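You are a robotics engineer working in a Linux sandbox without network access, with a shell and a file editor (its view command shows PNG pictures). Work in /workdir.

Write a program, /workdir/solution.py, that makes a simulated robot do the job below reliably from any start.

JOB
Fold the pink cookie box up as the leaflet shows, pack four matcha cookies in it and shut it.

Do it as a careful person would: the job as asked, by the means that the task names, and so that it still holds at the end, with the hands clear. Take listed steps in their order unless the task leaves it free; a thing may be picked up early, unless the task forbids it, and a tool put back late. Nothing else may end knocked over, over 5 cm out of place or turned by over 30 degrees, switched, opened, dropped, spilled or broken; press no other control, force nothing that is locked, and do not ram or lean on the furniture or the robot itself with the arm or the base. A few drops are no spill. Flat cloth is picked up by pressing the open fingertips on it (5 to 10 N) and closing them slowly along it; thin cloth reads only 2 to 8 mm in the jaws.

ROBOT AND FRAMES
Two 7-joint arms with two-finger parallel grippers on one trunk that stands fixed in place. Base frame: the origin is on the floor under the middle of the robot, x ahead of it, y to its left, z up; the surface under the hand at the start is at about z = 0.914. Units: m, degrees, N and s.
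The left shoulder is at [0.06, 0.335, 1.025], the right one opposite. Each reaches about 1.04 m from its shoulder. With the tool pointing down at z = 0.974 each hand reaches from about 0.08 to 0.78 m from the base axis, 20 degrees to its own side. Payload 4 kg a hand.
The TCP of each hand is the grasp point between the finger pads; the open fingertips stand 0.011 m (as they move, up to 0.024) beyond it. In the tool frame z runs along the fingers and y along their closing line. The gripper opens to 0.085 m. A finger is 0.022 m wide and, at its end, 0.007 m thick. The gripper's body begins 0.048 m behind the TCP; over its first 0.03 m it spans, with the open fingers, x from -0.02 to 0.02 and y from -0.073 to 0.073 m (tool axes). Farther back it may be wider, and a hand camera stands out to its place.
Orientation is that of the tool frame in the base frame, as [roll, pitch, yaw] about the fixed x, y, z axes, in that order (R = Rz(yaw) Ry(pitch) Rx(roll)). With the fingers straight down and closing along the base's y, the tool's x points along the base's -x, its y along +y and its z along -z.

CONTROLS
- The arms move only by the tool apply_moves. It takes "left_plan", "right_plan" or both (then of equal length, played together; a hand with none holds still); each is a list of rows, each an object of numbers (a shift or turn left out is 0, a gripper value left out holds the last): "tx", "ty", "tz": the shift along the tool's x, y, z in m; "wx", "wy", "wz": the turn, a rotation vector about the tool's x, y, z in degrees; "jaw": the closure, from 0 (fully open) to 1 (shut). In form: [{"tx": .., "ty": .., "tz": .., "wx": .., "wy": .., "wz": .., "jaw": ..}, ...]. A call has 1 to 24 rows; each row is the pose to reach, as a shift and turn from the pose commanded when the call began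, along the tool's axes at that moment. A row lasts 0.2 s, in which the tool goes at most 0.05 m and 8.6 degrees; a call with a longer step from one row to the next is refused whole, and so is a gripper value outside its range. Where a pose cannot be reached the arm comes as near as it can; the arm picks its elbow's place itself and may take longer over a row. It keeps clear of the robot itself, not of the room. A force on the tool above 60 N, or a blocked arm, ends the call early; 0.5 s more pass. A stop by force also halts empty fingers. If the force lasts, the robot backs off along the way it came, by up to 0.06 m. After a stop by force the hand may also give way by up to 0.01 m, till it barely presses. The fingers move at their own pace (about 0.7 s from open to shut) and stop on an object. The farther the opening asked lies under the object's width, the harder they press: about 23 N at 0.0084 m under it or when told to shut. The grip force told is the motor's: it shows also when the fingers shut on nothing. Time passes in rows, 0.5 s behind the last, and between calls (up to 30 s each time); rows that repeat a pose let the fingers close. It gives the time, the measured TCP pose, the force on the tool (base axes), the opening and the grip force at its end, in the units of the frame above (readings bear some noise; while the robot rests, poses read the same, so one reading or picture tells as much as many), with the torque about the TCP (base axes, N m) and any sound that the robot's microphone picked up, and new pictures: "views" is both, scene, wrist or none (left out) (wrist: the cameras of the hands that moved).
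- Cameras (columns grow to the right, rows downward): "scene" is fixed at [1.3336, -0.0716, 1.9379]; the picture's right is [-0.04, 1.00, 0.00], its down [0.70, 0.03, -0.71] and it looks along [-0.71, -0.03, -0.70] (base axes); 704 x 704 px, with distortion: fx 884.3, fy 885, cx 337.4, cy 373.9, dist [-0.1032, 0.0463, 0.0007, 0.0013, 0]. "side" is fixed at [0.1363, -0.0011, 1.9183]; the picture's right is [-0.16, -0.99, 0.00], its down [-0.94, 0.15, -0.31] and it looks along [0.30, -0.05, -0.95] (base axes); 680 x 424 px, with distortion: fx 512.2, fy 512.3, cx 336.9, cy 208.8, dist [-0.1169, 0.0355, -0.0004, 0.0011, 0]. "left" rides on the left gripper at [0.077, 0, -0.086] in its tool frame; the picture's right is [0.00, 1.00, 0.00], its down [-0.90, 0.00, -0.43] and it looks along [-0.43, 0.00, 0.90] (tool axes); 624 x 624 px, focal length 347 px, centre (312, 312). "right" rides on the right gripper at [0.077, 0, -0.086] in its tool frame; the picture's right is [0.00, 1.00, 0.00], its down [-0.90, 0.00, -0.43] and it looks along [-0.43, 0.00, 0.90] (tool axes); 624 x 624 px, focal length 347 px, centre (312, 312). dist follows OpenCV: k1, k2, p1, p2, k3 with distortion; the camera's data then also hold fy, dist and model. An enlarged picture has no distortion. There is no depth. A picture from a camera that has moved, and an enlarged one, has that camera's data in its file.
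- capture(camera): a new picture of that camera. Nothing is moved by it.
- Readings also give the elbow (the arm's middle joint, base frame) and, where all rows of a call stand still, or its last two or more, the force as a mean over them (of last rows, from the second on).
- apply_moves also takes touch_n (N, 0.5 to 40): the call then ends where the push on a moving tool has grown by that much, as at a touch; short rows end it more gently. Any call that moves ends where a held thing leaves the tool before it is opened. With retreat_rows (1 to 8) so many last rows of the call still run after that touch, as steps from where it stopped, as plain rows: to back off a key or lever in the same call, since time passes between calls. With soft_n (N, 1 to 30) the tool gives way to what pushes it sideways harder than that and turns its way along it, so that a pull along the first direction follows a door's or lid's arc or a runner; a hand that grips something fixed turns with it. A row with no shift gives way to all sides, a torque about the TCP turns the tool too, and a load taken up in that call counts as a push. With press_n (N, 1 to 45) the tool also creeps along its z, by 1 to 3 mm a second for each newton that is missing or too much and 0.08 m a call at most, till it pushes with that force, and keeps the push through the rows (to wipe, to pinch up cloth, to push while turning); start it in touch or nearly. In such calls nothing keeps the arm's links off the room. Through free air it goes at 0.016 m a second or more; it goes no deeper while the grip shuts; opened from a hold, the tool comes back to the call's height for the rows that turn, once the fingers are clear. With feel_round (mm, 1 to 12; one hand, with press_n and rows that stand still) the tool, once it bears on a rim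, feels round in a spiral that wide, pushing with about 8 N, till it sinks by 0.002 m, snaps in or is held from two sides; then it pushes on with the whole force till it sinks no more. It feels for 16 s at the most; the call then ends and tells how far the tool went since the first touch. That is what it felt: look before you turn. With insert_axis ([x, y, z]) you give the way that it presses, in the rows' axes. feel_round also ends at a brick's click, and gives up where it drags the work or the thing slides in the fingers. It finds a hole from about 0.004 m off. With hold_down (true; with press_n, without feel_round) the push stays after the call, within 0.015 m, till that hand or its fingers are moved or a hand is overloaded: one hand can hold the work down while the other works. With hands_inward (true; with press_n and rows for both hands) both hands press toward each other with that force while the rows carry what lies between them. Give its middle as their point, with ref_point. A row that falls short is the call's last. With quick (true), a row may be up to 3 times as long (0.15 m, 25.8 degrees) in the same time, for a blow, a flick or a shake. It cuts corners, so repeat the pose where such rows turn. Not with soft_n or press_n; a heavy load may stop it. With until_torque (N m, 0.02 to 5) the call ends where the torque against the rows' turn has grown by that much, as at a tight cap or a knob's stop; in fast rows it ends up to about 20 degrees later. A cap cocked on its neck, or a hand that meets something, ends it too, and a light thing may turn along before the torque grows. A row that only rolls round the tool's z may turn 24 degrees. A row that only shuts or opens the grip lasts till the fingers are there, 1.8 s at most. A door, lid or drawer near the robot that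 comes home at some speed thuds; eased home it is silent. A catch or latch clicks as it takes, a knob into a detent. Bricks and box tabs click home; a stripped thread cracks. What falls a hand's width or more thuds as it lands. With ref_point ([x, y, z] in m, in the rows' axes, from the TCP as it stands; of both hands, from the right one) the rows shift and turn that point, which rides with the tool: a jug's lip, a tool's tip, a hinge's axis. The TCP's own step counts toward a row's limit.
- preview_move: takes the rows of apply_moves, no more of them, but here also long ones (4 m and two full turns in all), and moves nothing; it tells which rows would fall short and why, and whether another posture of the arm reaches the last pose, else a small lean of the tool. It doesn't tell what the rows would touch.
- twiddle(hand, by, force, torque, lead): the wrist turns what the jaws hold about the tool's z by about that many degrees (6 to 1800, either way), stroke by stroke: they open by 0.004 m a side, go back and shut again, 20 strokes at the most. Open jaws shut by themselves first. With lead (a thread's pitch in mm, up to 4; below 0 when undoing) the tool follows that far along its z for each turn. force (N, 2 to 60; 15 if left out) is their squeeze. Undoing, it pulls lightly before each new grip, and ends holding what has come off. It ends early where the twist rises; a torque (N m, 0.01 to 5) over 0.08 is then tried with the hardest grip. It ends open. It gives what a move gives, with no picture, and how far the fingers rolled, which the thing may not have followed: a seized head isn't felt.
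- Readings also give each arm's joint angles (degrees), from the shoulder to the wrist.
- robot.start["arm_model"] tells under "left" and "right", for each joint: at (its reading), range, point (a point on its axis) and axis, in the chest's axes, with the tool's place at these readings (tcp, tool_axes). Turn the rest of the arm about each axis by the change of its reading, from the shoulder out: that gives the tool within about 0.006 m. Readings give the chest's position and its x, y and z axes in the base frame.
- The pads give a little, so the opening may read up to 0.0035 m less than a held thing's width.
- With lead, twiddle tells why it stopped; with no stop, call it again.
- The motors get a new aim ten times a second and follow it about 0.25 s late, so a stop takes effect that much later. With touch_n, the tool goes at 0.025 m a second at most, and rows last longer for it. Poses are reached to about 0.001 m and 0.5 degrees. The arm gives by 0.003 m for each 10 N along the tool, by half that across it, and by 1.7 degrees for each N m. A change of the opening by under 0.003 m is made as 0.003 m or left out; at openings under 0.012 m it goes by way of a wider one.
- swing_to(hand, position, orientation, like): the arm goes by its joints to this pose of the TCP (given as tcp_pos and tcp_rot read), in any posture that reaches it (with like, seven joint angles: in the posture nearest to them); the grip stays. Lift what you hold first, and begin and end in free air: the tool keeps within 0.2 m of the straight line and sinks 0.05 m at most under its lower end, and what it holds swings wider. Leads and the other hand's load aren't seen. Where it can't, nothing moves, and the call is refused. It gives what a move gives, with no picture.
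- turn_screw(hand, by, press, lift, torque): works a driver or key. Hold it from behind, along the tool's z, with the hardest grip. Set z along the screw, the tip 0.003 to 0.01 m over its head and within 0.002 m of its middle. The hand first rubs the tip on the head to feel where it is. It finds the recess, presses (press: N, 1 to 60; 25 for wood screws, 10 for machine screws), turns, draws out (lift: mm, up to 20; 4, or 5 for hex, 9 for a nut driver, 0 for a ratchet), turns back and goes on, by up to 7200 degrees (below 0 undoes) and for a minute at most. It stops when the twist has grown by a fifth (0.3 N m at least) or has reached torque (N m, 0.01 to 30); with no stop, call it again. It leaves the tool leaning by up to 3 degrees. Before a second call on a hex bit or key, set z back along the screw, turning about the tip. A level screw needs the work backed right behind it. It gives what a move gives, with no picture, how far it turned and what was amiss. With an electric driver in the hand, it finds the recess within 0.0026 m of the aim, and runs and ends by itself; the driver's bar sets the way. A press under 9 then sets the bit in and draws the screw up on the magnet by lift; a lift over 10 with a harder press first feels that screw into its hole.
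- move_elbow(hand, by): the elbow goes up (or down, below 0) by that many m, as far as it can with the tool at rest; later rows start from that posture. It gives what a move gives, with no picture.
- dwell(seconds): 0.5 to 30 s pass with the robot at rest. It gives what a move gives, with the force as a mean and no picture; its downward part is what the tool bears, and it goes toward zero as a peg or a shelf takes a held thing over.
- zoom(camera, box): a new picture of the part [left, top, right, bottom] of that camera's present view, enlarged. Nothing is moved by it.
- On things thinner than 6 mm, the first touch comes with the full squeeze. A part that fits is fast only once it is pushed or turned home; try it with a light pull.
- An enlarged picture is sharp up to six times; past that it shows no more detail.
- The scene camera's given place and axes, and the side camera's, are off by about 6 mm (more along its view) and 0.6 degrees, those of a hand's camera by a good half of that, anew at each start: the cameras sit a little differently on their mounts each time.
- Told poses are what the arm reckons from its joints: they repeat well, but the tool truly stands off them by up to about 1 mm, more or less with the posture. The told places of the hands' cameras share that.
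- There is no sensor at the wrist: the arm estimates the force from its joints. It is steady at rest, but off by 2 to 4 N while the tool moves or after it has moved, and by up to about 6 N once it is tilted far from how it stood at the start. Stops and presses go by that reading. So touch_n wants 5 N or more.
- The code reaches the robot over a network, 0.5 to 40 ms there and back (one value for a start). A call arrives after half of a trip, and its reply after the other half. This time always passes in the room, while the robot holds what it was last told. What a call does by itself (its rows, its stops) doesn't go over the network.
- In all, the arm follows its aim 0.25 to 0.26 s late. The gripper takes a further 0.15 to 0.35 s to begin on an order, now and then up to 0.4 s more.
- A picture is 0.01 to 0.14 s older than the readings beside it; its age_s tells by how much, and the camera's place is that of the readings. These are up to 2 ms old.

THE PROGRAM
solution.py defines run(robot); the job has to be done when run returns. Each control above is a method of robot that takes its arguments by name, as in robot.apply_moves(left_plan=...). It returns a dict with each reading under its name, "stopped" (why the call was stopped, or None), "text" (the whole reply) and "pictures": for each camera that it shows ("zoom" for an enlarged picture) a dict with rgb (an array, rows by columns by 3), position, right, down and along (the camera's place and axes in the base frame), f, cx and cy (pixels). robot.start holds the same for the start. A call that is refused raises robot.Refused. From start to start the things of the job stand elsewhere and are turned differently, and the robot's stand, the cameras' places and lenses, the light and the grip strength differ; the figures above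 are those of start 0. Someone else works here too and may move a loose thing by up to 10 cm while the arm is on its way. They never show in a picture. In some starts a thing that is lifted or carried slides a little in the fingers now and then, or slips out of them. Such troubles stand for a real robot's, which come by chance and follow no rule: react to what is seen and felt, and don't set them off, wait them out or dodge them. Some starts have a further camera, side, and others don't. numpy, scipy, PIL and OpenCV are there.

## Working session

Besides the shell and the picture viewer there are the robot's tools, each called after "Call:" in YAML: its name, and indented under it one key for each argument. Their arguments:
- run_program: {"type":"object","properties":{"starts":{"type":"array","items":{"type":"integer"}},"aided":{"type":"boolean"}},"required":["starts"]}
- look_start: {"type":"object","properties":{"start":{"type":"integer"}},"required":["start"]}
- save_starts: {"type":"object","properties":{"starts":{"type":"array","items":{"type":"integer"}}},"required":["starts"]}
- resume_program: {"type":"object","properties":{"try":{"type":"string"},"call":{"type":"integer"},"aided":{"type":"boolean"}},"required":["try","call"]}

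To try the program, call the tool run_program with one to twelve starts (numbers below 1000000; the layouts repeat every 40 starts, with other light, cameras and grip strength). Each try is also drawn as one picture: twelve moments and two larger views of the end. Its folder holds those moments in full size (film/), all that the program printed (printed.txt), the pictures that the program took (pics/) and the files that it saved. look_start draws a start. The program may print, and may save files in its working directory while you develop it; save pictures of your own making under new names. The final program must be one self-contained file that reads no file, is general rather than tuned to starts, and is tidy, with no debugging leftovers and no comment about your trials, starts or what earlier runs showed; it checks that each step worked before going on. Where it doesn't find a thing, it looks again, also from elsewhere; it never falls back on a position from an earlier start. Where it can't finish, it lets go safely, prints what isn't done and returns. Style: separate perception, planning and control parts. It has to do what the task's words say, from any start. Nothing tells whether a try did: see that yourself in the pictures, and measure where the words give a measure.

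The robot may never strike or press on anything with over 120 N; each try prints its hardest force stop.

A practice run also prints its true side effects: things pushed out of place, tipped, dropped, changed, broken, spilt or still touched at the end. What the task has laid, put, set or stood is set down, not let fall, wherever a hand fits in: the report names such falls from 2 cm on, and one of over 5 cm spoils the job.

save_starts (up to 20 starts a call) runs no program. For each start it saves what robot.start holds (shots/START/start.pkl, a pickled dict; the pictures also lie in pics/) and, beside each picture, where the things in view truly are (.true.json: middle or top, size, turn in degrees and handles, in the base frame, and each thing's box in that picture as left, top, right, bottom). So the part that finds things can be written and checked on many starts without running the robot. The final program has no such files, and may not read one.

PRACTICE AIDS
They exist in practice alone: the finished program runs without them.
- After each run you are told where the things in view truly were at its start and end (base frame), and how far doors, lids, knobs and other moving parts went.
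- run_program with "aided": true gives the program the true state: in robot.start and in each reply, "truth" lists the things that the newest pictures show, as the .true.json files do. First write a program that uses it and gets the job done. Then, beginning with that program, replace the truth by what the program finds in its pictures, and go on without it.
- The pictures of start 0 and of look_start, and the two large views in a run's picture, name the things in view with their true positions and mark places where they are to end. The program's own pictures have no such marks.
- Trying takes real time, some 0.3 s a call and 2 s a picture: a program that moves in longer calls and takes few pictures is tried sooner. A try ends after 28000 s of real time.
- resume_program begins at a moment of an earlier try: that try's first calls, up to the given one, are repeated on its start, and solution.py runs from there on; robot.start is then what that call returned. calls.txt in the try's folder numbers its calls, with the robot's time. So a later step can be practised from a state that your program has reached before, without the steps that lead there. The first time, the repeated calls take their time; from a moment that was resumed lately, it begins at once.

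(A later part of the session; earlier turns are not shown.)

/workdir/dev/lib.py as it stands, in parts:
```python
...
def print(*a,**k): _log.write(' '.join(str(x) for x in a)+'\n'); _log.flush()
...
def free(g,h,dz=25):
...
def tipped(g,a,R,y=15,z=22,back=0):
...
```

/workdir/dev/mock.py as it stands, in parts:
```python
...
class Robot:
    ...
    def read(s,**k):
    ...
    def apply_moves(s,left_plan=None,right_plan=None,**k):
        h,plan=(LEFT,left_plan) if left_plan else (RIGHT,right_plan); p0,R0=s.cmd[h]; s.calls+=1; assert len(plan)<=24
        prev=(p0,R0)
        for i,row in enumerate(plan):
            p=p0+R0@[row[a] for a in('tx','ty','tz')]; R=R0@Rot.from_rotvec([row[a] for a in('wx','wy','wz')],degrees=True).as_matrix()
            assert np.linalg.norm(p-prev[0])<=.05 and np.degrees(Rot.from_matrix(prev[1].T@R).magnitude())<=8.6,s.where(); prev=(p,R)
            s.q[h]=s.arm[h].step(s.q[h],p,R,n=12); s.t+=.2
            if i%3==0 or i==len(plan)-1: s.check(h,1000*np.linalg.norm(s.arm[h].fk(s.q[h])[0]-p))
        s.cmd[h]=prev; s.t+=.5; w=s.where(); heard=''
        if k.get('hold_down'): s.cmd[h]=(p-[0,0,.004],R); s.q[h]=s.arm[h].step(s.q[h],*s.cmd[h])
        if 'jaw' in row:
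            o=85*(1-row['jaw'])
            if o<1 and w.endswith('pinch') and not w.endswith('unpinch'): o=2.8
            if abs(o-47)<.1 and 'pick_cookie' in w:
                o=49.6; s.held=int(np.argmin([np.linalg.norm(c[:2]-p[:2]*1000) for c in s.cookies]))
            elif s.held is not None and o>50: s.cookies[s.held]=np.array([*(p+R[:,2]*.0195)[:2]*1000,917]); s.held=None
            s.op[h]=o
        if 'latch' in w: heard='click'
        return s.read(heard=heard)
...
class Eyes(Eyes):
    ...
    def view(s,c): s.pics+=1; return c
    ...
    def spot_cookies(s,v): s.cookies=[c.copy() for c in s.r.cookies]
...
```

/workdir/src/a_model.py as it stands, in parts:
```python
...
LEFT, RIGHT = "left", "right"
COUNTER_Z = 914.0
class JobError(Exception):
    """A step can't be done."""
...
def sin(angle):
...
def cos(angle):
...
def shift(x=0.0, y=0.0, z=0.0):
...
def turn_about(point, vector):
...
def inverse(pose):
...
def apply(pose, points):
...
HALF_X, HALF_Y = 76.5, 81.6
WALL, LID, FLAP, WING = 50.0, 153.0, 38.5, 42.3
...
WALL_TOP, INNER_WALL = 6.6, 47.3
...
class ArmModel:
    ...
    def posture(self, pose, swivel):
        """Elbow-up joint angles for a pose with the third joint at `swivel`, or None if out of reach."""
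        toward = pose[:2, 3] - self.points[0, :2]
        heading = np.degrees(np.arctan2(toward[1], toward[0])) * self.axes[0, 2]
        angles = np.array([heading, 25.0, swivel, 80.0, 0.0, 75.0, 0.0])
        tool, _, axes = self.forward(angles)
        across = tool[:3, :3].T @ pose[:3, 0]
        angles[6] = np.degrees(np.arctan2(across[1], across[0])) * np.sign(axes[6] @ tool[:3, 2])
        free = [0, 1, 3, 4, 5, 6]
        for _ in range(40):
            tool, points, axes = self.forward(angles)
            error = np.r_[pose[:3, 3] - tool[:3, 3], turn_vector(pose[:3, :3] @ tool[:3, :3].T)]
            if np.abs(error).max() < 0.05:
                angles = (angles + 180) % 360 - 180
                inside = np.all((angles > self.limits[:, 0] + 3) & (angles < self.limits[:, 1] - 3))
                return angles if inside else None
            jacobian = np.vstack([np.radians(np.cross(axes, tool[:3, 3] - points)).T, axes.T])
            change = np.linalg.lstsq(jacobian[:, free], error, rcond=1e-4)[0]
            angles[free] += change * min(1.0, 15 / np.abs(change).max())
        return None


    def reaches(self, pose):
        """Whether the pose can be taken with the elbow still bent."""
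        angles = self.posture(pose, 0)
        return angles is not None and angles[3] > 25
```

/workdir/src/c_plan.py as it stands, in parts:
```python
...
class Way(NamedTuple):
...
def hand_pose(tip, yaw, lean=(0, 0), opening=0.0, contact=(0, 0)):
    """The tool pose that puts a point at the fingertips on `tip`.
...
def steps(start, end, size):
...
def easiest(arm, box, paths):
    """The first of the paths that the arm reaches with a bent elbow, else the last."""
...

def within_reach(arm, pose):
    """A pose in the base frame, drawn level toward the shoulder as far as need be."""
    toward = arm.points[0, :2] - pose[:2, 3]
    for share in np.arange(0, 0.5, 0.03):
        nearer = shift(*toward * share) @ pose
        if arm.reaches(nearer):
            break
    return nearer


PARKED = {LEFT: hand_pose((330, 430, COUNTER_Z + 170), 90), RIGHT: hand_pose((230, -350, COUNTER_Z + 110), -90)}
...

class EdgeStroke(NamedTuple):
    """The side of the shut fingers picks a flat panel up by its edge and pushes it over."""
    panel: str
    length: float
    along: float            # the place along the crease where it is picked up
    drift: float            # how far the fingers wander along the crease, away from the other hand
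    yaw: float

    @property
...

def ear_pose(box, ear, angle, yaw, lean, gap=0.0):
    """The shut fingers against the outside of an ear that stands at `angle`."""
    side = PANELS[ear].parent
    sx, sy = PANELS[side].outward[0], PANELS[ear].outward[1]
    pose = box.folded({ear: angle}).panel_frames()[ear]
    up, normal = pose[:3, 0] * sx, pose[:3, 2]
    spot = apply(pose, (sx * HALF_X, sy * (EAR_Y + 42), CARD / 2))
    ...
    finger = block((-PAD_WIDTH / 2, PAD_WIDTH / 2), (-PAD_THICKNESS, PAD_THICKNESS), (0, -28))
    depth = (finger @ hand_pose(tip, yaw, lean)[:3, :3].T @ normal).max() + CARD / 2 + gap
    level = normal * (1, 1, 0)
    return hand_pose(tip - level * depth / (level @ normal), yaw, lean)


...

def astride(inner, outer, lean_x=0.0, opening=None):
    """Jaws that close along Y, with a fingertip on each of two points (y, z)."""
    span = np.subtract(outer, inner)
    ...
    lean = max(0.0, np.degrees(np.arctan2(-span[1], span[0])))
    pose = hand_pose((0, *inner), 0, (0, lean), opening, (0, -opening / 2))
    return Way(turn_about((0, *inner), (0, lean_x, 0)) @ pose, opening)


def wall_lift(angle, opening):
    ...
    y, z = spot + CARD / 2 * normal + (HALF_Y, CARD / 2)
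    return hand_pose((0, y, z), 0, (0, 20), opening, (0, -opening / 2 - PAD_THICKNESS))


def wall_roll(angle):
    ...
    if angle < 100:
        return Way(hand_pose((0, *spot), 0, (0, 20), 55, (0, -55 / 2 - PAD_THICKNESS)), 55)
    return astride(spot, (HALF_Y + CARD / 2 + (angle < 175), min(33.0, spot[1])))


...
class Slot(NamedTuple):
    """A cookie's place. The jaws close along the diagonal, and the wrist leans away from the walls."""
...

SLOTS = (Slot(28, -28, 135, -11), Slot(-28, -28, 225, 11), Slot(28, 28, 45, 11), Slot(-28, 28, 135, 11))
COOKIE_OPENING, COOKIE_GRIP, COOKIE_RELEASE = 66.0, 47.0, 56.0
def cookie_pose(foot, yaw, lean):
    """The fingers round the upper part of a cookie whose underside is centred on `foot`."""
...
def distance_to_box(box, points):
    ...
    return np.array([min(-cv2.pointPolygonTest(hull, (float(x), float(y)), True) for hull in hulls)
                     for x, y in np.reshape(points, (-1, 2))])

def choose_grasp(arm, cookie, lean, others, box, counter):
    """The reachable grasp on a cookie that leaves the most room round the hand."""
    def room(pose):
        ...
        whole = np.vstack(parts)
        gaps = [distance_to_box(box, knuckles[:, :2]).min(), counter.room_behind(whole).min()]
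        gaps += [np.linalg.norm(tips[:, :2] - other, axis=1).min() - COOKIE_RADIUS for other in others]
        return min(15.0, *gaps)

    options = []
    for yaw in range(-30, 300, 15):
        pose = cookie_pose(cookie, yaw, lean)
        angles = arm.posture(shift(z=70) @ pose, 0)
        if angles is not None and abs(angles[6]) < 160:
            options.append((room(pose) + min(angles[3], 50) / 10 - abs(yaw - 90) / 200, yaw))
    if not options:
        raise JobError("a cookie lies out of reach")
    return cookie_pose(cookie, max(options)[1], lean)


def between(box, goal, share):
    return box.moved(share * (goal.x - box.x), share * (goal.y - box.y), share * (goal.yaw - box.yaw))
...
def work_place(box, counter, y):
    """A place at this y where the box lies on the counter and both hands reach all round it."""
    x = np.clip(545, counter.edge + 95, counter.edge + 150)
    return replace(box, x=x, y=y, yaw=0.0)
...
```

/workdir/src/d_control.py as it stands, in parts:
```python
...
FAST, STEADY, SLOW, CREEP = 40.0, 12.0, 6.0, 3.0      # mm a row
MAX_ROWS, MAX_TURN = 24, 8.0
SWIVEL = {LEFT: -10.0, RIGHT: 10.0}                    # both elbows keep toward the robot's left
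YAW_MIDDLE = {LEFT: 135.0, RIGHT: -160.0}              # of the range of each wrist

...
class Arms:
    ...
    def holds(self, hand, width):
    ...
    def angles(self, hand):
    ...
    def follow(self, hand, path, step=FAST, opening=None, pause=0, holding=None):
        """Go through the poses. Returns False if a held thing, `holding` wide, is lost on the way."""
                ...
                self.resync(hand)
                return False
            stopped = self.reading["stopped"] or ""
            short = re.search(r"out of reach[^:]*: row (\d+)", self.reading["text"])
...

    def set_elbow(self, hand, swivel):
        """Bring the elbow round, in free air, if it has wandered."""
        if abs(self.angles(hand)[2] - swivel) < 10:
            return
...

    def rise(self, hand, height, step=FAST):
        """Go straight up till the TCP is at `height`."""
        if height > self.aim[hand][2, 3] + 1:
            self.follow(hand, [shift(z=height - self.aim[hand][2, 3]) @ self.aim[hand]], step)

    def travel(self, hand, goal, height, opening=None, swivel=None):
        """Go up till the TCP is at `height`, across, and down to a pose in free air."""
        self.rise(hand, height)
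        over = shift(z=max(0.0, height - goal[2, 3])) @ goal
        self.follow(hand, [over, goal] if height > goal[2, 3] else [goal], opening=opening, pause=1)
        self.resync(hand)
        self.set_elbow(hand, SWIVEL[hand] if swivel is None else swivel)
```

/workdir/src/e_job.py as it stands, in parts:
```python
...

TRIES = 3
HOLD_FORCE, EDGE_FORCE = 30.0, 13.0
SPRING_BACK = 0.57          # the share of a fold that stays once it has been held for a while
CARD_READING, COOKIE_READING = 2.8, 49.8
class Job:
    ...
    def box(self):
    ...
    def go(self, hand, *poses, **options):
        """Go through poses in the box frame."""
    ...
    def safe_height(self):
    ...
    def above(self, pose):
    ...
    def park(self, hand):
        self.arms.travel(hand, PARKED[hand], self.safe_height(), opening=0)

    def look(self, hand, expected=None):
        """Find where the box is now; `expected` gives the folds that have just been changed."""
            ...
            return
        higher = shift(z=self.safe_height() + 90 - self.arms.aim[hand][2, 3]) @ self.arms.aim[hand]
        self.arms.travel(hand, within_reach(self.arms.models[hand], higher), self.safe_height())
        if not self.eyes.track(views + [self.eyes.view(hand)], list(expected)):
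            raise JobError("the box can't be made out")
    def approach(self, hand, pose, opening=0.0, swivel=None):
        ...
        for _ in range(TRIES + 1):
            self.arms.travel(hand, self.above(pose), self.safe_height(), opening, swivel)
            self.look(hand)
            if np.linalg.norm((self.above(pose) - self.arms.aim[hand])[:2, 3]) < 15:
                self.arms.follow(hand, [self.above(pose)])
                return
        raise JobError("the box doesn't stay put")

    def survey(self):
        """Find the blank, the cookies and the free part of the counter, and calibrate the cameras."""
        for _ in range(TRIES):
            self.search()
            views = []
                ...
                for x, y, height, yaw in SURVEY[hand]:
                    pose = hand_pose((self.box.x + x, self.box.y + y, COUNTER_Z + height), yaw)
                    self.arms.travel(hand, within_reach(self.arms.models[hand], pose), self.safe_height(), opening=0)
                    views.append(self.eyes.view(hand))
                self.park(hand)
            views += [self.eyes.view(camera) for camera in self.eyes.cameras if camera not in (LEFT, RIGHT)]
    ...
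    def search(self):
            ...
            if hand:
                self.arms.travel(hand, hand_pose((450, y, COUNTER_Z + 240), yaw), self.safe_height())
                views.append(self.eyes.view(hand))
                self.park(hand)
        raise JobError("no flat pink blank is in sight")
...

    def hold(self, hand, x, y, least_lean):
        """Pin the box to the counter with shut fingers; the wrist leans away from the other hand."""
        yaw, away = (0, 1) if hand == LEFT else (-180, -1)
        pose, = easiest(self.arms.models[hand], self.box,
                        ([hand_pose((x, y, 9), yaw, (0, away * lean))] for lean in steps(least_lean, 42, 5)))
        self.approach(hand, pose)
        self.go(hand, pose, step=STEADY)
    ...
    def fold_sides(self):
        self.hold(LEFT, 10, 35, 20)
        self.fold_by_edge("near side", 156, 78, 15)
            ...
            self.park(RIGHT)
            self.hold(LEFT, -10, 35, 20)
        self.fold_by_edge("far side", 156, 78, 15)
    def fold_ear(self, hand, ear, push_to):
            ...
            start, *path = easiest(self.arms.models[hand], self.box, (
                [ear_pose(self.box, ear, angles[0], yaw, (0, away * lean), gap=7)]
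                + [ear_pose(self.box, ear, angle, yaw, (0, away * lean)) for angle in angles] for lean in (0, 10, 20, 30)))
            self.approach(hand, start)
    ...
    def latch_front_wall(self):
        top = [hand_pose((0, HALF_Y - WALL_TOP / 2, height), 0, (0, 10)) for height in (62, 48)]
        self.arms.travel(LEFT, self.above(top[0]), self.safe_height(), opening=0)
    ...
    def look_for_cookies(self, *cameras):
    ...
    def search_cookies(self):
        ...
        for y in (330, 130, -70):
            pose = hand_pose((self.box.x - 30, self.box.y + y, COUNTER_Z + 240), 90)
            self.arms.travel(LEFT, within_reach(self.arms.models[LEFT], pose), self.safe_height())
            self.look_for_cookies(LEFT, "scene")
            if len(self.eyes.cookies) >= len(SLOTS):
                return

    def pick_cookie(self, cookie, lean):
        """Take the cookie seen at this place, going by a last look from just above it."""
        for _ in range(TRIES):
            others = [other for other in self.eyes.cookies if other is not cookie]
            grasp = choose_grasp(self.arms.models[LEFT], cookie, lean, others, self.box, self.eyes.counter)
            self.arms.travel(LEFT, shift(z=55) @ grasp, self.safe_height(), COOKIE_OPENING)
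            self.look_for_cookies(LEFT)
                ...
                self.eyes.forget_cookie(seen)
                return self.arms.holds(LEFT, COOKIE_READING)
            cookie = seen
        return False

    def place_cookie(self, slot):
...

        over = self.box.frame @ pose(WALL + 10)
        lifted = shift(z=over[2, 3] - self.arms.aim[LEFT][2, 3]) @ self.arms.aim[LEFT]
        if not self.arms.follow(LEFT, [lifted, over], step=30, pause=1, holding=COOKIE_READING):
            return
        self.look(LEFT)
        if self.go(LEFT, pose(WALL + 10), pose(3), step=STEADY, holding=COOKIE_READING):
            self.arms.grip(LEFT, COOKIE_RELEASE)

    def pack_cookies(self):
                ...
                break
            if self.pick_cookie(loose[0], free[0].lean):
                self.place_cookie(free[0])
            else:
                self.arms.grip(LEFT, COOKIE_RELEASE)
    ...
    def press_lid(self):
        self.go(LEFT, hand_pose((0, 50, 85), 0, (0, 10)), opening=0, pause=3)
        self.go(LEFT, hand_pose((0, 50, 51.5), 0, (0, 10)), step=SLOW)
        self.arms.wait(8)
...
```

```bash
cd /workdir; sed -i 's/np.linalg.norm(tips\[:, :2\] - other, axis=1)/np.linalg.norm((tips - other)[:, :2], axis=1)/; s/for x, y in np.reshape(points, (-1, 2))\])/for x, y, *_ in points])/; s/distance_to_box(box, knuckles\[:, :2\])/distance_to_box(box, knuckles)/' src/c_plan.py; export OMP_NUM_THREADS=1 OPENBLAS_NUM_THREADS=1; time python3 dev/mock.py 8;  time python3 dev/mock.py
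```

```text
8 t=646 calls=244 pics=87 swings=24 (527,-97,7) (500,-97,0) (500,3,0)
      arms 6 r fold_ears/fold_ear
      wall 0 r fold_flap_and_wings/park
      j6 3 l survey
      j7 0 l shut_lid/tuck_lid
r survey [  33   26   10   52   -5  102 -115] {'j6': 14}
l survey [ 22  40 -10  28   7 112 143] {'j4': 27, 'j6': 3}
l survey/park [-31  -3 -10  98  -1  85 111] {'j6': 12}
r fold_sides/fold_by_edge [ 23  48   8  52  -6  80 -17] {'leaf': 20}
r fold_sides/fold_by_edge/pick_up_edge [ 23  48   8  52  -6  80 -17] {'leaf': 19}
r fold_ears/fold_ear [ 23  19   7 100  -3  61 -15] {'arms': 6}
r fold_ears/hold [ 12  25   3  97 -26  57   5] {'arms': 16}
l fold_ears/hold/let_go [ 26  32 -10  80 -13  57 151] {'arms': 16}
l fold_ears/fold_ear/approach [ 29  50  -2  30   1 100 150] {'j4': 30}
l fold_ears/fold_ear [ 32  41  -2  63   2  76 146] {'arms': 16}
l fold_ears/fold_ear [ 37  31  -3  81   2  68 140] {'arms': 16}
l fold_front_wall [ 10  23 -10  83 -16  68 166] {'j7': 9}
l fold_front_wall/roll_front_wall/approach [  8  22 -10  85 -17  69 169] {'j7': 6}
l fold_front_wall/roll_front_wall [ 37  38  -2  69   1  73 141] {'arms': 11, 'j7': 3}
r fold_back_wall/tip_tray/unpinch/rise [ 63  44  27  48  -4 105  49] {'j6': 12}
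r fold_flap_and_wings/park [  9 -20  10 121   3  78  90] {'wall': 0, 'j6': 4}
r fold_flap_and_wings/fold_by_edge [ 24  11  11 110  -2  60 -12] {'arms': 11}
r fold_flap_and_wings/fold_by_edge [17 36 13 71 -8 74 -3] {'arms': 11}
l pack_cookies/rise [ 35  39  -5  42   4 111   7] {'j6': 6}
l shut_lid/crease_lid/stop_box/approach [ -5  19 -10  86 -38  75  96] {'j6': 11}
l shut_lid/tuck_lid/approach [ 26  34 -20  45  11 103 139] {'j6': 14}
l shut_lid/tuck_lid [  7  26 -24  80  -1  69 152] {'j7': 0}
0 t=637 calls=244 pics=87 swings=21 (445,-122,27) (450,-127,0) (450,-57,0)
      arms 6 r fold_ears/fold_ear
      wall 15 r fold_flap_and_wings/park
      j7 0 l shut_lid/tuck_lid
1 t=68 calls=16 pics=16 swings=8 (653,-160,-20) ERR folding the sides the box doesn't stay put
      leaf -39 l fold_sides/hold/approach
      j4 -138 l fold_sides/hold/approach
      reach -1685 l fold_sides/hold/approach
      j6 -807 l fold_sides/hold/approach
      j7 -63 l fold_sides/hold/approach
      jo -229 l fold_sides/hold/approach
      floor -371 l fold_sides/hold/approach
2 t=648 calls=244 pics=87 swings=24 (612,-110,-11) (545,-110,0) (545,-29,0)
      arms 6 r fold_ears/fold_ear
      wall 27 r fold_flap_and_wings/park
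      j4 -54 l pack_cookies/pick_cookie
      reach -112 l pack_cookies/pick_cookie
      j6 -18 l pack_cookies/pick_cookie
      j7 4 l shut_lid/tuck_lid
3 t=606 calls=227 pics=84 swings=21 (488,-47,7) (500,20,0)
      arms 6 r fold_ears/fold_ear
      wall -59 r fold_flap_and_wings/park
      j6 -0 r fold_flap_and_wings/park
      j7 -8 l shut_lid/tuck_lid
4 t=643 calls=243 pics=87 swings=24 (518,-110,-14) (500,-100,0) (500,-19,0)
      arms 6 r fold_ears/fold_ear
      wall 15 r fold_flap_and_wings/park
      j6 3 l survey
      j7 -2 l shut_lid/tuck_lid
5 t=637 calls=245 pics=87 swings=18 (512,-203,-8) (500,-176,0) (500,-106,0)
      arms 6 r fold_ears/fold_ear
      j4 -98 l clear_hands/park
      reach -26 l pack_cookies/rise
      j6 -86 l clear_hands/park
      floor -13 l pack_cookies/pick_cookie
6 t=640 calls=244 pics=87 swings=20 (480,-193,-30) (500,-147,0) (500,-77,0)
      arms 6 r fold_ears/fold_ear
      j4 -84 l fold_ears/fold_ear
      j6 -50 l fold_ears/fold_ear
      j7 4 l fold_sides/hold
      floor -2 l fold_ears/fold_ear
7 t=633 calls=243 pics=87 swings=19 (417,-109,18) (450,-109,0) (450,-29,0)
      arms 6 r fold_ears/fold_ear
      wall -0 r fold_flap_and_wings/park
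      j7 1 l shut_lid/tuck_lid
8 t=646 calls=244 pics=87 swings=24 (527,-97,7) (500,-97,0) (500,3,0)
      arms 6 r fold_ears/fold_ear
      wall 0 r fold_flap_and_wings/park
      j6 3 l survey
      j7 0 l shut_lid/tuck_lid
9 t=634 calls=243 pics=87 swings=19 (465,-210,-10) (400,-200,0) (400,-129,0)
      arms 6 r fold_ears/fold_ear
      j6 1 l pack_cookies/rise
      j7 0 r fold_back_wall/tip_tray
10 t=66 calls=15 pics=16 swings=9 (591,-133,-32) ERR folding the sides the box doesn't stay put
      j4 -1050 l fold_sides/hold/approach
      reach -1301 l fold_sides/hold/approach
      j6 -481 l fold_sides/hold/approach
      j7 -98 l fold_sides/hold/approach
      jo -211 l fold_sides/hold/approach
      floor -248 l fold_sides/hold/approach
11 t=643 calls=243 pics=87 swings=23 (479,-3,-11) (450,-3,0) (450,30,0)
      arms 6 r fold_ears/fold_ear
      wall -117 r fold_flap_and_wings/park
      j6 -1 l survey
      j7 -75 l survey
12 t=648 calls=243 pics=87 swings=26 (483,-129,0) (400,-100,0) (400,-29,0)
      arms 6 r fold_ears/fold_ear
      wall -3 r fold_flap_and_wings/park
      j6 4 l survey
      j7 -8 l shut_lid/tuck_lid
13 t=607 calls=228 pics=84 swings=20 (503,-89,-2) (500,11,0)
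      arms 6 r fold_ears/fold_ear
      wall -8 r fold_flap_and_wings/park
      j6 2 r fold_flap_and_wings/park
      j7 -7 l shut_lid/tuck_lid
14 t=382 calls=141 pics=49 swings=18 (635,-144,6) (545,-185,0) (545,-105,0) ERR folding the flap and wings the box doesn't stay put
      arms 6 r fold_ears/fold_ear
      j4 -179 l fold_flap_and_wings/hold/approach
      reach -1411 l fold_flap_and_wings/hold/approach
      j6 -86 l fold_back_wall/park
      j7 -69 l fold_flap_and_wings/hold/approach
      jo -15 l fold_flap_and_wings/hold/approach
      floor -269 l fold_flap_and_wings/hold/approach
15 t=61 calls=14 pics=16 swings=10 (606,-231,-18) ERR folding the sides the box doesn't stay put
      j4 -466 l fold_sides/hold/approach
      reach -1167 l fold_sides/hold/approach
      j6 -176 l fold_sides/hold/approach
      j7 -88 l fold_sides/hold/approach
      jo -49 l fold_sides/hold/approach
      floor -18 l fold_sides/hold/approach
16 t=643 calls=244 pics=87 swings=21 (530,-106,-20) (545,-109,0) (545,-29,0)
      arms 6 r fold_ears/fold_ear
      wall 23 r fold_flap_and_wings/park
      j4 -94 r fold_ears/fold_ear/approach
      reach -1 r fold_sides/fold_by_edge/approach
      j6 -69 r fold_ears/fold_ear/approach
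      j7 2 l shut_lid/tuck_lid
17 t=639 calls=243 pics=87 swings=21 (535,-112,-4) (450,-172,0) (450,-111,0)
      arms 6 r fold_ears/fold_ear
      wall -2 r fold_back_wall/tip_tray
      j6 -4 l pack_cookies/rise
18 t=642 calls=243 pics=87 swings=22 (496,-177,-15) (450,-207,0) (450,-127,0)
      arms 6 r fold_ears/fold_ear
      j4 9 l pack_cookies/rise
      j6 -10 l pack_cookies/rise
19 t=377 calls=141 pics=49 swings=16 (535,-197,-16) (500,-207,0) (500,-147,0) ERR folding the flap and wings the box doesn't stay put
      arms 6 r fold_ears/fold_ear
      j4 -840 l fold_flap_and_wings/hold/approach
      reach -1132 l fold_flap_and_wings/hold/approach
      j6 -691 l fold_flap_and_wings/hold/approach
      j7 -10 l fold_flap_and_wings/hold/approach
      jo -45 l fold_flap_and_wings/hold/approach
      floor -524 l fold_flap_and_wings/hold/approach
real	0m3.945s
user	0m3.814s
sys	0m0.046s

real	0m31.805s
user	0m58.571s
sys	0m0.221s
```

```bash
cd /workdir; python3 - <<'E'
def sub(p,pairs):
    s=open(p).read()
    for a,b in pairs:
        assert a in s,(p,a)
        s=s.replace(a,b)
    open(p,'w').write(s)
s=open('src/c_plan.py').read()
i=s.index('def within_reach'); j=s.index('class EdgeStroke')
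s=s[:i]+'''def eased(arm, pose, pivot=None):
    """A pose in the base frame, tilted toward the shoulder as far as the arm needs to reach it."""
    pivot = apply(pose, (0, 0, 20)) if pivot is None else np.asarray(pivot)
    axis = np.cross((0, 0, 1), arm.points[0] - pivot)
    for angle in range(0, 45, 4):
        leaning = turn_about(pivot, axis / np.linalg.norm(axis) * angle) @ pose
        if arm.reaches(leaning):
            return leaning
    return pose


def view_pose(arm, x, y, height, yaw):
    """A pose from which the hand's camera looks past the fingers at a spot on the counter."""
    tip = (x + 45 * cos(yaw), y + 45 * sin(yaw), COUNTER_Z + height)
    return eased(arm, hand_pose(tip, yaw), (x, y, COUNTER_Z))


# Views of the flat blank: a spot beside its middle, a height and a yaw. They differ in yaw and
# height, so that they tell where each camera sits on its hand.
SURVEY = {RIGHT: ((0, -90, 220, -90), (0, -60, 130, -180), (0, -30, 220, -270)),
          LEFT: ((0, 90, 220, 90), (0, 60, 130, 270), (0, 190, 240, 180))}


def parking(hand, box):
    """Where a hand waits: out of the other's way, and clear of the lid when the tray is tipped."""
    if hand == LEFT:
        return hand_pose((330, 430, COUNTER_Z + 150), 150)
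    return hand_pose((min(box.x - 200, 320) if box else 320, -320, COUNTER_Z + 110), -90)


'''+s[j:]
open('src/c_plan.py','w').write(s)
sub('src/c_plan.py',[
("pose = hand_pose((0, *inner), 0, (0, lean), opening, (0, -opening / 2))\n    return Way(turn_about((0, *inner), (0, lean_x, 0)) @ pose, opening)","return Way(hand_pose((0, *inner), 180, (0, lean), opening, (0, -opening / 2)), opening)"),
("def astride(inner, outer, lean_x=0.0, opening=None)","def astride(inner, outer, opening=None)"),
("hand_pose((0, y, z), 0, (0, 20), opening","hand_pose((0, y, z), 180, (0, 20), opening"),
("hand_pose((0, *spot), 0, (0, 20), 55","hand_pose((0, *spot), 180, (0, 20), 55"),
("SLOTS = (Slot(28, -28, 135, -11), Slot(-28, -28, 225, 11), Slot(28, 28, 45, 11), Slot(-28, 28, 135, 11))","SLOTS = (Slot(28, -31, 135, -11), Slot(-28, -31, 225, 11), Slot(28, 25, 225, -11), Slot(-28, 25, 135, 5))"),
("x = np.clip(545, counter.edge + 95, counter.edge + 150)","x = np.clip(480, counter.edge + 95, counter.edge + 150)"),
])
s=open('src/c_plan.py').read()
i=s.index('    options = []\n    for yaw in range(-30'); j=s.index('def between(')
s=s[:i]+'''    options = []
    for more in (0, 8, 16):
        for yaw in range(30, 300, 15):
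            pose = cookie_pose(cookie, yaw, lean + more * np.sign(lean))
            if arm.reaches(shift(z=25) @ pose):
                options.append((room(pose) - more / 2 - abs(yaw - 165) / 100, yaw, lean + more * np.sign(lean)))
    if not options:
        raise JobError("a cookie lies out of reach")
    return max(options)[1:]


'''+s[j:]
s=s.replace('"""The reachable grasp on a cookie that leaves the most room round the hand."""','"""Yaw and lean of the reachable grasp on a cookie that leaves the most room round the hand."""')
open('src/c_plan.py','w').write(s)
sub('src/a_model.py',[("return angles is not None and angles[3] > 25","return angles is not None and angles[3] > 28 and abs(angles[5]) < 108 and abs(angles[6]) < 160"),
('"""Whether the pose can be taken with the elbow still bent."""','"""Whether the pose can be taken with the elbow bent and the wrist clear of its stops."""')])
sub('src/d_control.py',[
("YAW_MIDDLE = {LEFT: 135.0,","YAW_MIDDLE = {LEFT: 160.0,"),
("self.follow(hand, [shift(z=height - self.aim[hand][2, 3]) @ self.aim[hand]], step)","self.follow(hand, [self.raised(hand, self.aim[hand], height)], step)"),
('''    def rise(self''','''    def raised(self, hand, pose, height):
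        return eased(self.models[hand], shift(z=max(0.0, height - pose[2, 3])) @ pose)

    def rise(self'''),
('''        self.rise(hand, height)
        over = shift(z=max(0.0, height - goal[2, 3])) @ goal
        self.follow(hand, [over, goal] if height > goal[2, 3] else [goal], opening=opening, pause=1)
''','''        self.rise(hand, height)
        self.set_elbow(hand, SWIVEL[hand], 20)
        path = [self.raised(hand, goal, level) for level in ([height, 0] if height > goal[2, 3] else [0])]
        self.follow(hand, path, opening=opening, pause=1)
'''),
("self.set_elbow(hand, SWIVEL[hand] if swivel is None else swivel)","self.set_elbow(hand, SWIVEL[hand] if swivel is None else swivel, 12)"),
("def set_elbow(self, hand, swivel):","def set_elbow(self, hand, swivel, slack):"),
("- swivel) < 10:","- swivel) < slack:"),
("SWIVEL = {LEFT: -10.0, RIGHT: 10.0}                    # both elbows keep toward the robot's left","SWIVEL = {LEFT: -3.0, RIGHT: 8.0}                      # both elbows keep toward the robot's left"),
])
sub('src/e_job.py',[
("self.arms.travel(hand, PARKED[hand],","self.arms.travel(hand, parking(hand, self.box),"),
('''        higher = shift(z=self.safe_height() + 90 - self.arms.aim[hand][2, 3]) @ self.arms.aim[hand]
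        self.arms.travel(hand, within_reach(self.arms.models[hand], higher), self.safe_height())
''','''        self.arms.rise(hand, self.safe_height() + 90)
'''),
('''            self.arms.travel(hand, self.above(pose), self.safe_height(), opening, swivel)
            self.look(hand)
            if np.linalg.norm((self.above(pose) - self.arms.aim[hand])[:2, 3]) < 15:
                self.arms.follow(hand, [self.above(pose)])
                return
''','''            hover = self.above(pose)
            self.arms.travel(hand, hover, self.safe_height(), opening, swivel)
            self.look(hand)
            moved = np.linalg.norm((self.above(pose) - hover)[:2, 3])
            if moved < 15:
                if moved > 2:
                    self.arms.follow(hand, [eased(self.arms.models[hand], self.above(pose))])
                return
'''),
('''                    pose = hand_pose((self.box.x + x, self.box.y + y, COUNTER_Z + height), yaw)
                    self.arms.travel(hand, within_reach(self.arms.models[hand], pose), self.safe_height(), opening=0)
                    views.append(self.eyes.view(hand))
''','''                    views.append(self.view_from(hand, self.box.x + x, self.box.y + y, height, yaw))
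'''),
('''    def survey(self):''','''    def view_from(self, hand, x, y, height, yaw):
        self.arms.travel(hand, view_pose(self.arms.models[hand], x, y, height, yaw), self.safe_height(), opening=0)
        return self.eyes.view(hand)

    def survey(self):'''),
('''                self.arms.travel(hand, hand_pose((450, y, COUNTER_Z + 240), yaw), self.safe_height())
                views.append(self.eyes.view(hand))
''','''                views.append(self.view_from(hand, 520, y, 240, yaw))
'''),
('''        yaw, away = (0, 1) if hand == LEFT else (-180, -1)
        pose, = easiest(self.arms.models[hand], self.box,
                        ([hand_pose((x, y, 9), yaw, (0, away * lean))] for lean in steps(least_lean, 42, 5)))
''','''        upright = hand_pose((x, y, 9), 180, (0, OUTWARD[hand] * lean))
        pose = inverse(self.box.frame) @ eased(self.arms.models[hand], self.box.frame @ upright)
'''),
("def hold(self, hand, x, y, least_lean):","def hold(self, hand, x, y, lean):"),
('''        yaw, away = (0, 1) if hand == LEFT else (-180, -1)
        for _ in range(TRIES):
            angles''','''        for _ in range(TRIES):
            angles'''),
("angles[0], yaw, (0, away * lean), gap=7)]","angles[0], OUTWARD[hand] * lean, gap=7)]"),
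("angle, yaw, (0, away * lean)) for angle","angle, OUTWARD[hand] * lean) for angle"),
("hand_pose((0, HALF_Y - WALL_TOP / 2, height), 0, (0, 10))","hand_pose((0, HALF_Y - WALL_TOP / 2, height), 180, (0, 10))"),
("hand_pose((0, 50, 85), 0,","hand_pose((0, 50, 85), 180,"),
("hand_pose((0, 50, 51.5), 0,","hand_pose((0, 50, 51.5), 180,"),
('''            pose = hand_pose((self.box.x - 30, self.box.y + y, COUNTER_Z + 240), 90)
            self.arms.travel(LEFT, within_reach(self.arms.models[LEFT], pose), self.safe_height())
            self.look_for_cookies(LEFT, "scene")
''','''            view = self.view_from(LEFT, self.box.x + 30, self.box.y + y, 240, 90)
            self.eyes.spot_cookies([view, self.eyes.view("scene")])
'''),
('''        """Take the cookie seen at this place, going by a last look from just above it."""''','''        """Take the cookie seen at this place, after a last look from just above it. Returns the lean, or None."""'''),
('''            grasp = choose_grasp(self.arms.models[LEFT], cookie, lean, others, self.box, self.eyes.counter)
''','''            yaw, lean = choose_grasp(self.arms.models[LEFT], cookie, least_lean, others, self.box, self.eyes.counter)
            grasp = cookie_pose(cookie, yaw, lean)
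'''),
("def pick_cookie(self, cookie, lean):","def pick_cookie(self, cookie, least_lean):"),
('''> 40:
                return False''','''> 40:
                return None'''),
('''                return self.arms.holds(LEFT, COOKIE_READING)
            cookie = seen
        return False''','''                return lean if self.arms.holds(LEFT, COOKIE_READING) else None
            cookie = seen
        return None'''),
('''        over = self.box.frame @ pose(WALL + 10)
        lifted = shift(z=over[2, 3] - self.arms.aim[LEFT][2, 3]) @ self.arms.aim[LEFT]
        if not self.arms.follow(LEFT, [lifted, over], step=30, pause=1, holding=COOKIE_READING):
            return
        self.look(LEFT)
        if self.go(LEFT, pose(WALL + 10), pose(3), step=STEADY, holding=COOKIE_READING):
''','''        def carried_to(pose):
            return self.arms.raised(LEFT, pose, COUNTER_Z + WALL + 42)

        path = [carried_to(self.arms.aim[LEFT]), carried_to(self.box.frame @ pose(0))]
        if not self.arms.follow(LEFT, path, step=30, pause=1, holding=COOKIE_READING):
            return
        self.look(LEFT)
        path = [carried_to(self.box.frame @ pose(0)), self.box.frame @ pose(3)]
        if self.arms.follow(LEFT, path, step=STEADY, holding=COOKIE_READING):
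'''),
('''            if self.pick_cookie(loose[0], free[0].lean):
                self.place_cookie(free[0])
''','''            lean = self.pick_cookie(loose[0], free[0].lean)
            if lean:
                self.place_cookie(free[0]._replace(lean=lean))
'''),
("self.hold(LEFT, 10, 35, 20)","self.hold(LEFT, 0, 45, 24)"),("self.hold(LEFT, -10, 35, 20)","self.hold(LEFT, 0, 45, 24)"),
("TRIES = 3\n","TRIES = 3\nOUTWARD = {LEFT: 1, RIGHT: -1}\n"),
])
sub('src/c_plan.py',[
("def ear_pose(box, ear, angle, yaw, lean, gap=0.0):","def ear_pose(box, ear, angle, lean, gap=0.0):"),
("hand_pose(tip, yaw, lean)[:3, :3].T","hand_pose(tip, 180, (0, lean))[:3, :3].T"),
("(level @ normal), yaw, lean)","(level @ normal), 180, (0, lean))"),
])
E
sed -i 's/s.q\[h\]=s.arm\[h\].step(s.q\[h\],p,R,n=12); s.t+=.2/qq=s.arm[h].step(s.q[h],p,R,n=12); s.t+=.2\n            if np.abs(qq-s.q[h]).max()<.6 and qq[3]>.05: s.q[h]=qq/' dev/mock.py
export OMP_NUM_THREADS=1 OPENBLAS_NUM_THREADS=1; time python3 dev/mock.py
```

```text
0 t=613 calls=221 pics=87 swings=20 (445,-122,27) (450,-127,0) (450,-57,0)
1 t=623 calls=223 pics=87 swings=21 (653,-160,-20) (545,-100,0) (545,-19,0)
2 t=626 calls=223 pics=87 swings=24 (612,-110,-11) (545,-110,0) (545,-29,0)
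3 t=583 calls=207 pics=84 swings=20 (488,-47,7) (480,20,0)
      j7 10 l survey/view_from
4 t=624 calls=221 pics=87 swings=24 (518,-110,-14) (480,-100,0) (480,-19,0)
5 t=631 calls=223 pics=87 swings=24 (512,-203,-8) (480,-186,0) (480,-106,0)
6 t=614 calls=222 pics=87 swings=19 (480,-193,-30) (480,-138,0) (480,-68,0)
7 t=619 calls=221 pics=87 swings=23 (417,-109,18) (450,-109,0) (450,-29,0)
8 t=630 calls=222 pics=87 swings=26 (527,-97,7) (480,-97,0) (480,3,0)
9 t=623 calls=223 pics=87 swings=21 (465,-210,-10) (400,-200,0) (400,-129,0)
      j7 0 r fold_back_wall/tip_tray
10 t=626 calls=223 pics=87 swings=22 (591,-133,-32) (545,-137,0) (545,-57,0)
      j4 11 l pack_cookies/place_cookie
      j6 -5 l pack_cookies/place_cookie
11 t=617 calls=221 pics=87 swings=23 (479,-3,-11) (450,-3,0) (450,30,0)
      wall -8 r fold_flap_and_wings/park
      j6 -3 l survey/view_from
      j7 -80 l survey/view_from
12 t=625 calls=222 pics=87 swings=23 (483,-129,0) (400,-100,0) (400,-29,0)
      j7 10 r fold_back_wall/tip_tray
13 t=622 calls=222 pics=87 swings=22 (503,-89,-2) (480,-89,0) (480,11,0)
14 t=627 calls=224 pics=87 swings=21 (635,-144,6) (495,-185,0) (495,-105,0)
15 t=633 calls=223 pics=87 swings=23 (606,-231,-18) (495,-205,0) (495,-125,0)
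      j4 4 l pack_cookies/place_cookie
      reach -10 l pack_cookies/place_cookie
      j6 -8 l pack_cookies/place_cookie
16 t=619 calls=222 pics=87 swings=20 (530,-106,-20) (495,-109,0) (495,-29,0)
17 t=621 calls=221 pics=87 swings=22 (535,-112,-4) (450,-172,0) (450,-111,0)
      wall -2 r fold_back_wall/tip_tray
      j7 9 l survey/view_from
18 t=625 calls=223 pics=87 swings=22 (496,-177,-15) (450,-207,0) (450,-127,0)
19 t=629 calls=222 pics=87 swings=24 (535,-197,-16) (480,-227,0) (480,-147,0)
      j4 20 l fold_front_wall/crease_front_wall/tip_tray/unpinch
real	0m41.741s
user	1m18.693s
sys	0m0.346s
```

```bash
cd /workdir; export OMP_NUM_THREADS=1 OPENBLAS_NUM_THREADS=1; for n in 11 15 9; do python3 dev/mock.py $n; done; python3 -c "
import pickle;s=pickle.load(open('shots/0/start.pkl','rb'));print(s['arm_model']['left']['range'])
import numpy as np
for n in range(20):
    s=pickle.load(open(f'shots/{n}/start.pkl','rb')); print(n,np.round(s['pictures']['scene']['position'],2),np.round(s['pictures']['scene']['along'],2),round(s['pictures']['scene']['f']),s['pictures']['scene']['rgb'].shape[:2],s['left_tcp_pos'],s['left_joint angles'][6],s['right_tcp_pos'],s['right_joint angles'][6],s['left_tcp_rot'][2])"
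```

```text
11 t=617 calls=221 pics=87 swings=23 (479,-3,-11) (450,-3,0) (450,30,0)
      wall -8 r fold_flap_and_wings/park
      j6 -3 l survey/view_from
      j7 -80 l survey/view_from
r survey/view_from [  43   28    8   49   -4   99 -127] {'j6': 13}
l survey/view_from [ 19  13  -3  68   1  99 -21] {'j6': -3, 'j7': -80}
r fold_sides/park [ 14 -16   8 119   2  77  83] {'wall': 17}
r fold_sides/fold_by_edge [ 32  47   6  54  -4  79 -27] {'leaf': 20}
r fold_sides/fold_by_edge/pick_up_edge [ 32  47   6  54  -5  79 -27] {'leaf': 19}
l fold_ears/fold_ear [ 30  28   4  85  -2  67 -25] {'arms': 16}
l fold_ears/fold_ear [ 35  19   2 100  -1  61 -32] {'arms': 16}
l fold_front_wall/roll_front_wall [ 33  26   0  90   0  64 -33] {'arms': 11}
r fold_back_wall/tip_tray [71 43 28 66 -5 90 44] {'wall': 31}
r fold_back_wall/tip_tray/unpinch/rise [ 69  43  28  50  -5 105  44] {'j6': 12}
r fold_flap_and_wings/park [ 14 -16   8 119   2  77  83] {'wall': -8, 'j6': 10}
r fold_flap_and_wings/fold_by_edge [ 31   6  10 116  -1  58 -20] {'arms': 11}
r fold_flap_and_wings/fold_by_edge [22 30 14 81 -7 70 -7] {'arms': 11}
15 t=633 calls=223 pics=87 swings=23 (606,-231,-18) (495,-205,0) (495,-125,0)
      j4 4 l pack_cookies/place_cookie
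      reach -10 l pack_cookies/place_cookie
      j6 -8 l pack_cookies/place_cookie
r survey/view_from [  15   31    8   45   -4  101 -100] {'j6': 10}
l survey/view_from [ 36  37  -3  32   2 103 -37] {'j6': 13}
l fold_sides/hold/approach [ 31  55  -3  28 -23  79 -11] {'j4': 28}
l fold_sides/hold [ 31  60  -3  34 -23  73  -9] {'j4': 29}
l fold_sides/put_in_place/let_go/rise [ 31  55  -3  28 -23  79 -11] {'j4': 28}
l fold_ears/fold_ear [ 50  40   5  64  -3  76 -45] {'arms': 16}
l fold_front_wall/crease_front_wall/tip_tray/unpinch [ 54  55 -10  27   8  98  31] {'j4': 27}
l fold_front_wall/roll_front_wall [ 50  49   9  48  -7  83 -43] {'arms': 11}
r fold_back_wall/tip_tray [60 31 27 88  3 76 54] {'j7': 19}
l fold_flap_and_wings/hold/approach [ 47  51  -3  29 -16  76 -48] {'j4': 28}
r fold_flap_and_wings/fold_by_edge [  0   9   8 112  -2  59   8] {'arms': 11}
r fold_flap_and_wings/fold_by_edge [ 1 34  8 74 -5 73  8] {'arms': 11}
l pack_cookies/place_cookie [ 46  71   5   4  -6 125  -1] {'j4': 4, 'reach': -10, 'j6': -8}
l pack_cookies/rise [48 39  5 39 -4 99  0] {'j4': 18, 'j6': 1}
l shut_lid/tuck_lid [ 32  33  -7  67  -7  72 -36] {'j4': 26, 'j6': 10}
9 t=623 calls=223 pics=87 swings=21 (465,-210,-10) (400,-200,0) (400,-129,0)
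      j7 0 r fold_back_wall/tip_tray
r survey/view_from [  24   16    8   68   -2   97 -106] {'j6': 14, 'j7': 5}
l survey/view_from [ 43  29  -3  44   2 107 -45] {'j6': 9}
l survey/park [-24  -3  -3 102   0  81  51] {'j6': 15}
r fold_sides/fold_by_edge [21 31 13 85 -7 65 -6] {'leaf': 20}
r fold_sides/fold_by_edge/pick_up_edge [21 31 13 86 -7 65 -6] {'leaf': 19}
l fold_ears/fold_ear [ 50  39   5  66  -3  75 -45] {'arms': 16}
l fold_ears/fold_ear [ 57  31   4  80  -2  69 -53] {'arms': 16}
l fold_front_wall/roll_front_wall [ 57  39   8  68  -5  74 -49] {'arms': 11}
r fold_back_wall/tip_tray [ 73  23  30 101   3  73  45] {'j6': 8, 'j7': 0}
r fold_flap_and_wings/fold_by_edge [  0  -3  10 125   1  58  10] {'arms': 11}
r fold_flap_and_wings/fold_by_edge [ 1 22 10 94 -4 64 10] {'arms': 11}
l pack_cookies/rise [ 61  40  16  39   1 103 -94] {'j6': 14}
l pack_cookies/rise [ 61  37  18  44 -11 105  -3] {'j6': 12}
l shut_lid/crease_lid/stop_box/approach [ 21  10  -3  98 -42  61  84] {'j6': 13}
l shut_lid/tuck_lid/approach [ 51  37  -3  38   2 105 -53] {'j6': 12}
l shut_lid/tuck_lid [ 39  23  -6  83  -8  65 -41] {'j6': 15}
[[-175.0, 175.0], [-126.0, 126.0], [-175.0, 175.0], [2.0, 145.0], [-175.0, 175.0], [-117.0, 117.0], [-175.0, 175.0]]
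0 [ 1.33 -0.07  1.94] [-0.71 -0.03 -0.7 ] 884 (704, 704) [0.4078, 0.2134, 1.1505] 159.0 [0.4152, -0.1981, 1.156] 150.1 -179.9
1 [0.32 0.47 1.62] [ 0.38 -0.6  -0.7 ] 783 (704, 704) [0.3411, 0.1584, 1.1996] 148.9 [0.35, -0.1362, 1.2081] 146.2 -180.0
2 [0.32 0.55 2.03] [ 0.26 -0.47 -0.85] 884 (704, 704) [0.4066, 0.2147, 1.1253] 134.7 [0.3596, -0.1118, 1.1587] 143.8 179.9
3 [ 1.13 -0.17  1.6 ] [-0.74  0.16 -0.65] 687 (704, 704) [0.3908, 0.2425, 1.161] 157.8 [0.3693, -0.069, 1.1736] 139.7 180.0
4 [0.33 0.37 1.74] [ 0.21 -0.44 -0.87] 817 (704, 704) [0.3416, 0.157, 1.1657] 147.8 [0.4323, -0.1557, 1.1256] 146.2 179.7
5 [ 1.1  -0.43  1.6 ] [-0.68  0.31 -0.66] 648 (704, 704) [0.4463, 0.1095, 1.1254] 143.8 [0.3429, -0.1547, 1.1882] 148.4 -180.0
6 [0.67 0.41 1.69] [-0.25 -0.55 -0.8 ] 690 (704, 704) [0.3567, 0.1206, 1.1634] 145.2 [0.3493, -0.1394, 1.2148] 146.5 -180.0
7 [1.01 0.65 1.9 ] [-0.47 -0.54 -0.7 ] 884 (704, 704) [0.3937, 0.2373, 1.1256] 145.6 [0.3616, -0.1034, 1.2073] 143.1 -180.0
8 [0.36 0.67 1.54] [ 0.14 -0.77 -0.62] 708 (704, 704) [0.398, 0.2302, 1.1606] 143.2 [0.4474, -0.1072, 1.1255] 143.4 179.9
9 [ 0.86 -0.04  1.75] [-0.52 -0.18 -0.84] 717 (704, 704) [0.3681, 0.0775, 1.1471] 140.2 [0.3675, -0.276, 1.2057] 157.7 180.0
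10 [ 1.1  -0.08  1.75] [-0.59 -0.02 -0.8 ] 755 (704, 704) [0.3274, 0.1848, 1.1898] 151.9 [0.425, -0.1743, 1.1554] 148.5 179.9
11 [0.94 0.23 1.72] [-0.58 -0.19 -0.79] 656 (704, 704) [0.311, 0.339, 1.2081] -156.2 [0.4599, 0.01, 1.1537] 139.6 180.0
12 [0.25 0.63 1.52] [ 0.12 -0.82 -0.56] 592 (704, 704) [0.3127, 0.2092, 1.2431] 146.5 [0.4303, -0.1624, 1.1255] 145.5 -180.0
13 [0.37 0.6  1.55] [ 0.22 -0.71 -0.67] 730 (704, 704) [0.3285, 0.1826, 1.1951] 151.4 [0.3645, -0.0924, 1.1634] 142.2 180.0
14 [0.38 0.53 1.52] [ 0.21 -0.78 -0.59] 696 (704, 704) [0.3634, 0.0969, 1.1924] 141.9 [0.3504, -0.1374, 1.1691] 146.6 179.9
15 [1.12 0.11 1.58] [-0.68 -0.32 -0.66] 649 (704, 704) [0.3622, 0.1047, 1.1657] 142.8 [0.3086, -0.2148, 1.2254] 147.3 -180.0
16 [0.25 0.57 1.55] [ 0.35 -0.7  -0.62] 659 (704, 704) [0.3447, 0.1502, 1.2127] 147.3 [0.3564, -0.1194, 1.1907] 144.5 180.0
17 [0.96 0.05 1.73] [-0.6  -0.14 -0.79] 632 (704, 704) [0.3872, 0.2476, 1.1612] 163.7 [0.3587, -0.1137, 1.2134] 143.9 180.0
18 [0.18 0.86 1.68] [ 0.25 -0.8  -0.55] 884 (704, 704) [0.3539, 0.1275, 1.2125] 144.4 [0.4005, -0.2253, 1.1528] 148.5 180.0
19 [1.09 0.12 1.53] [-0.72 -0.3  -0.62] 636 (704, 704) [0.4299, 0.1639, 1.1256] 145.6 [0.3315, -0.1779, 1.2129] 151.0 180.0
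```

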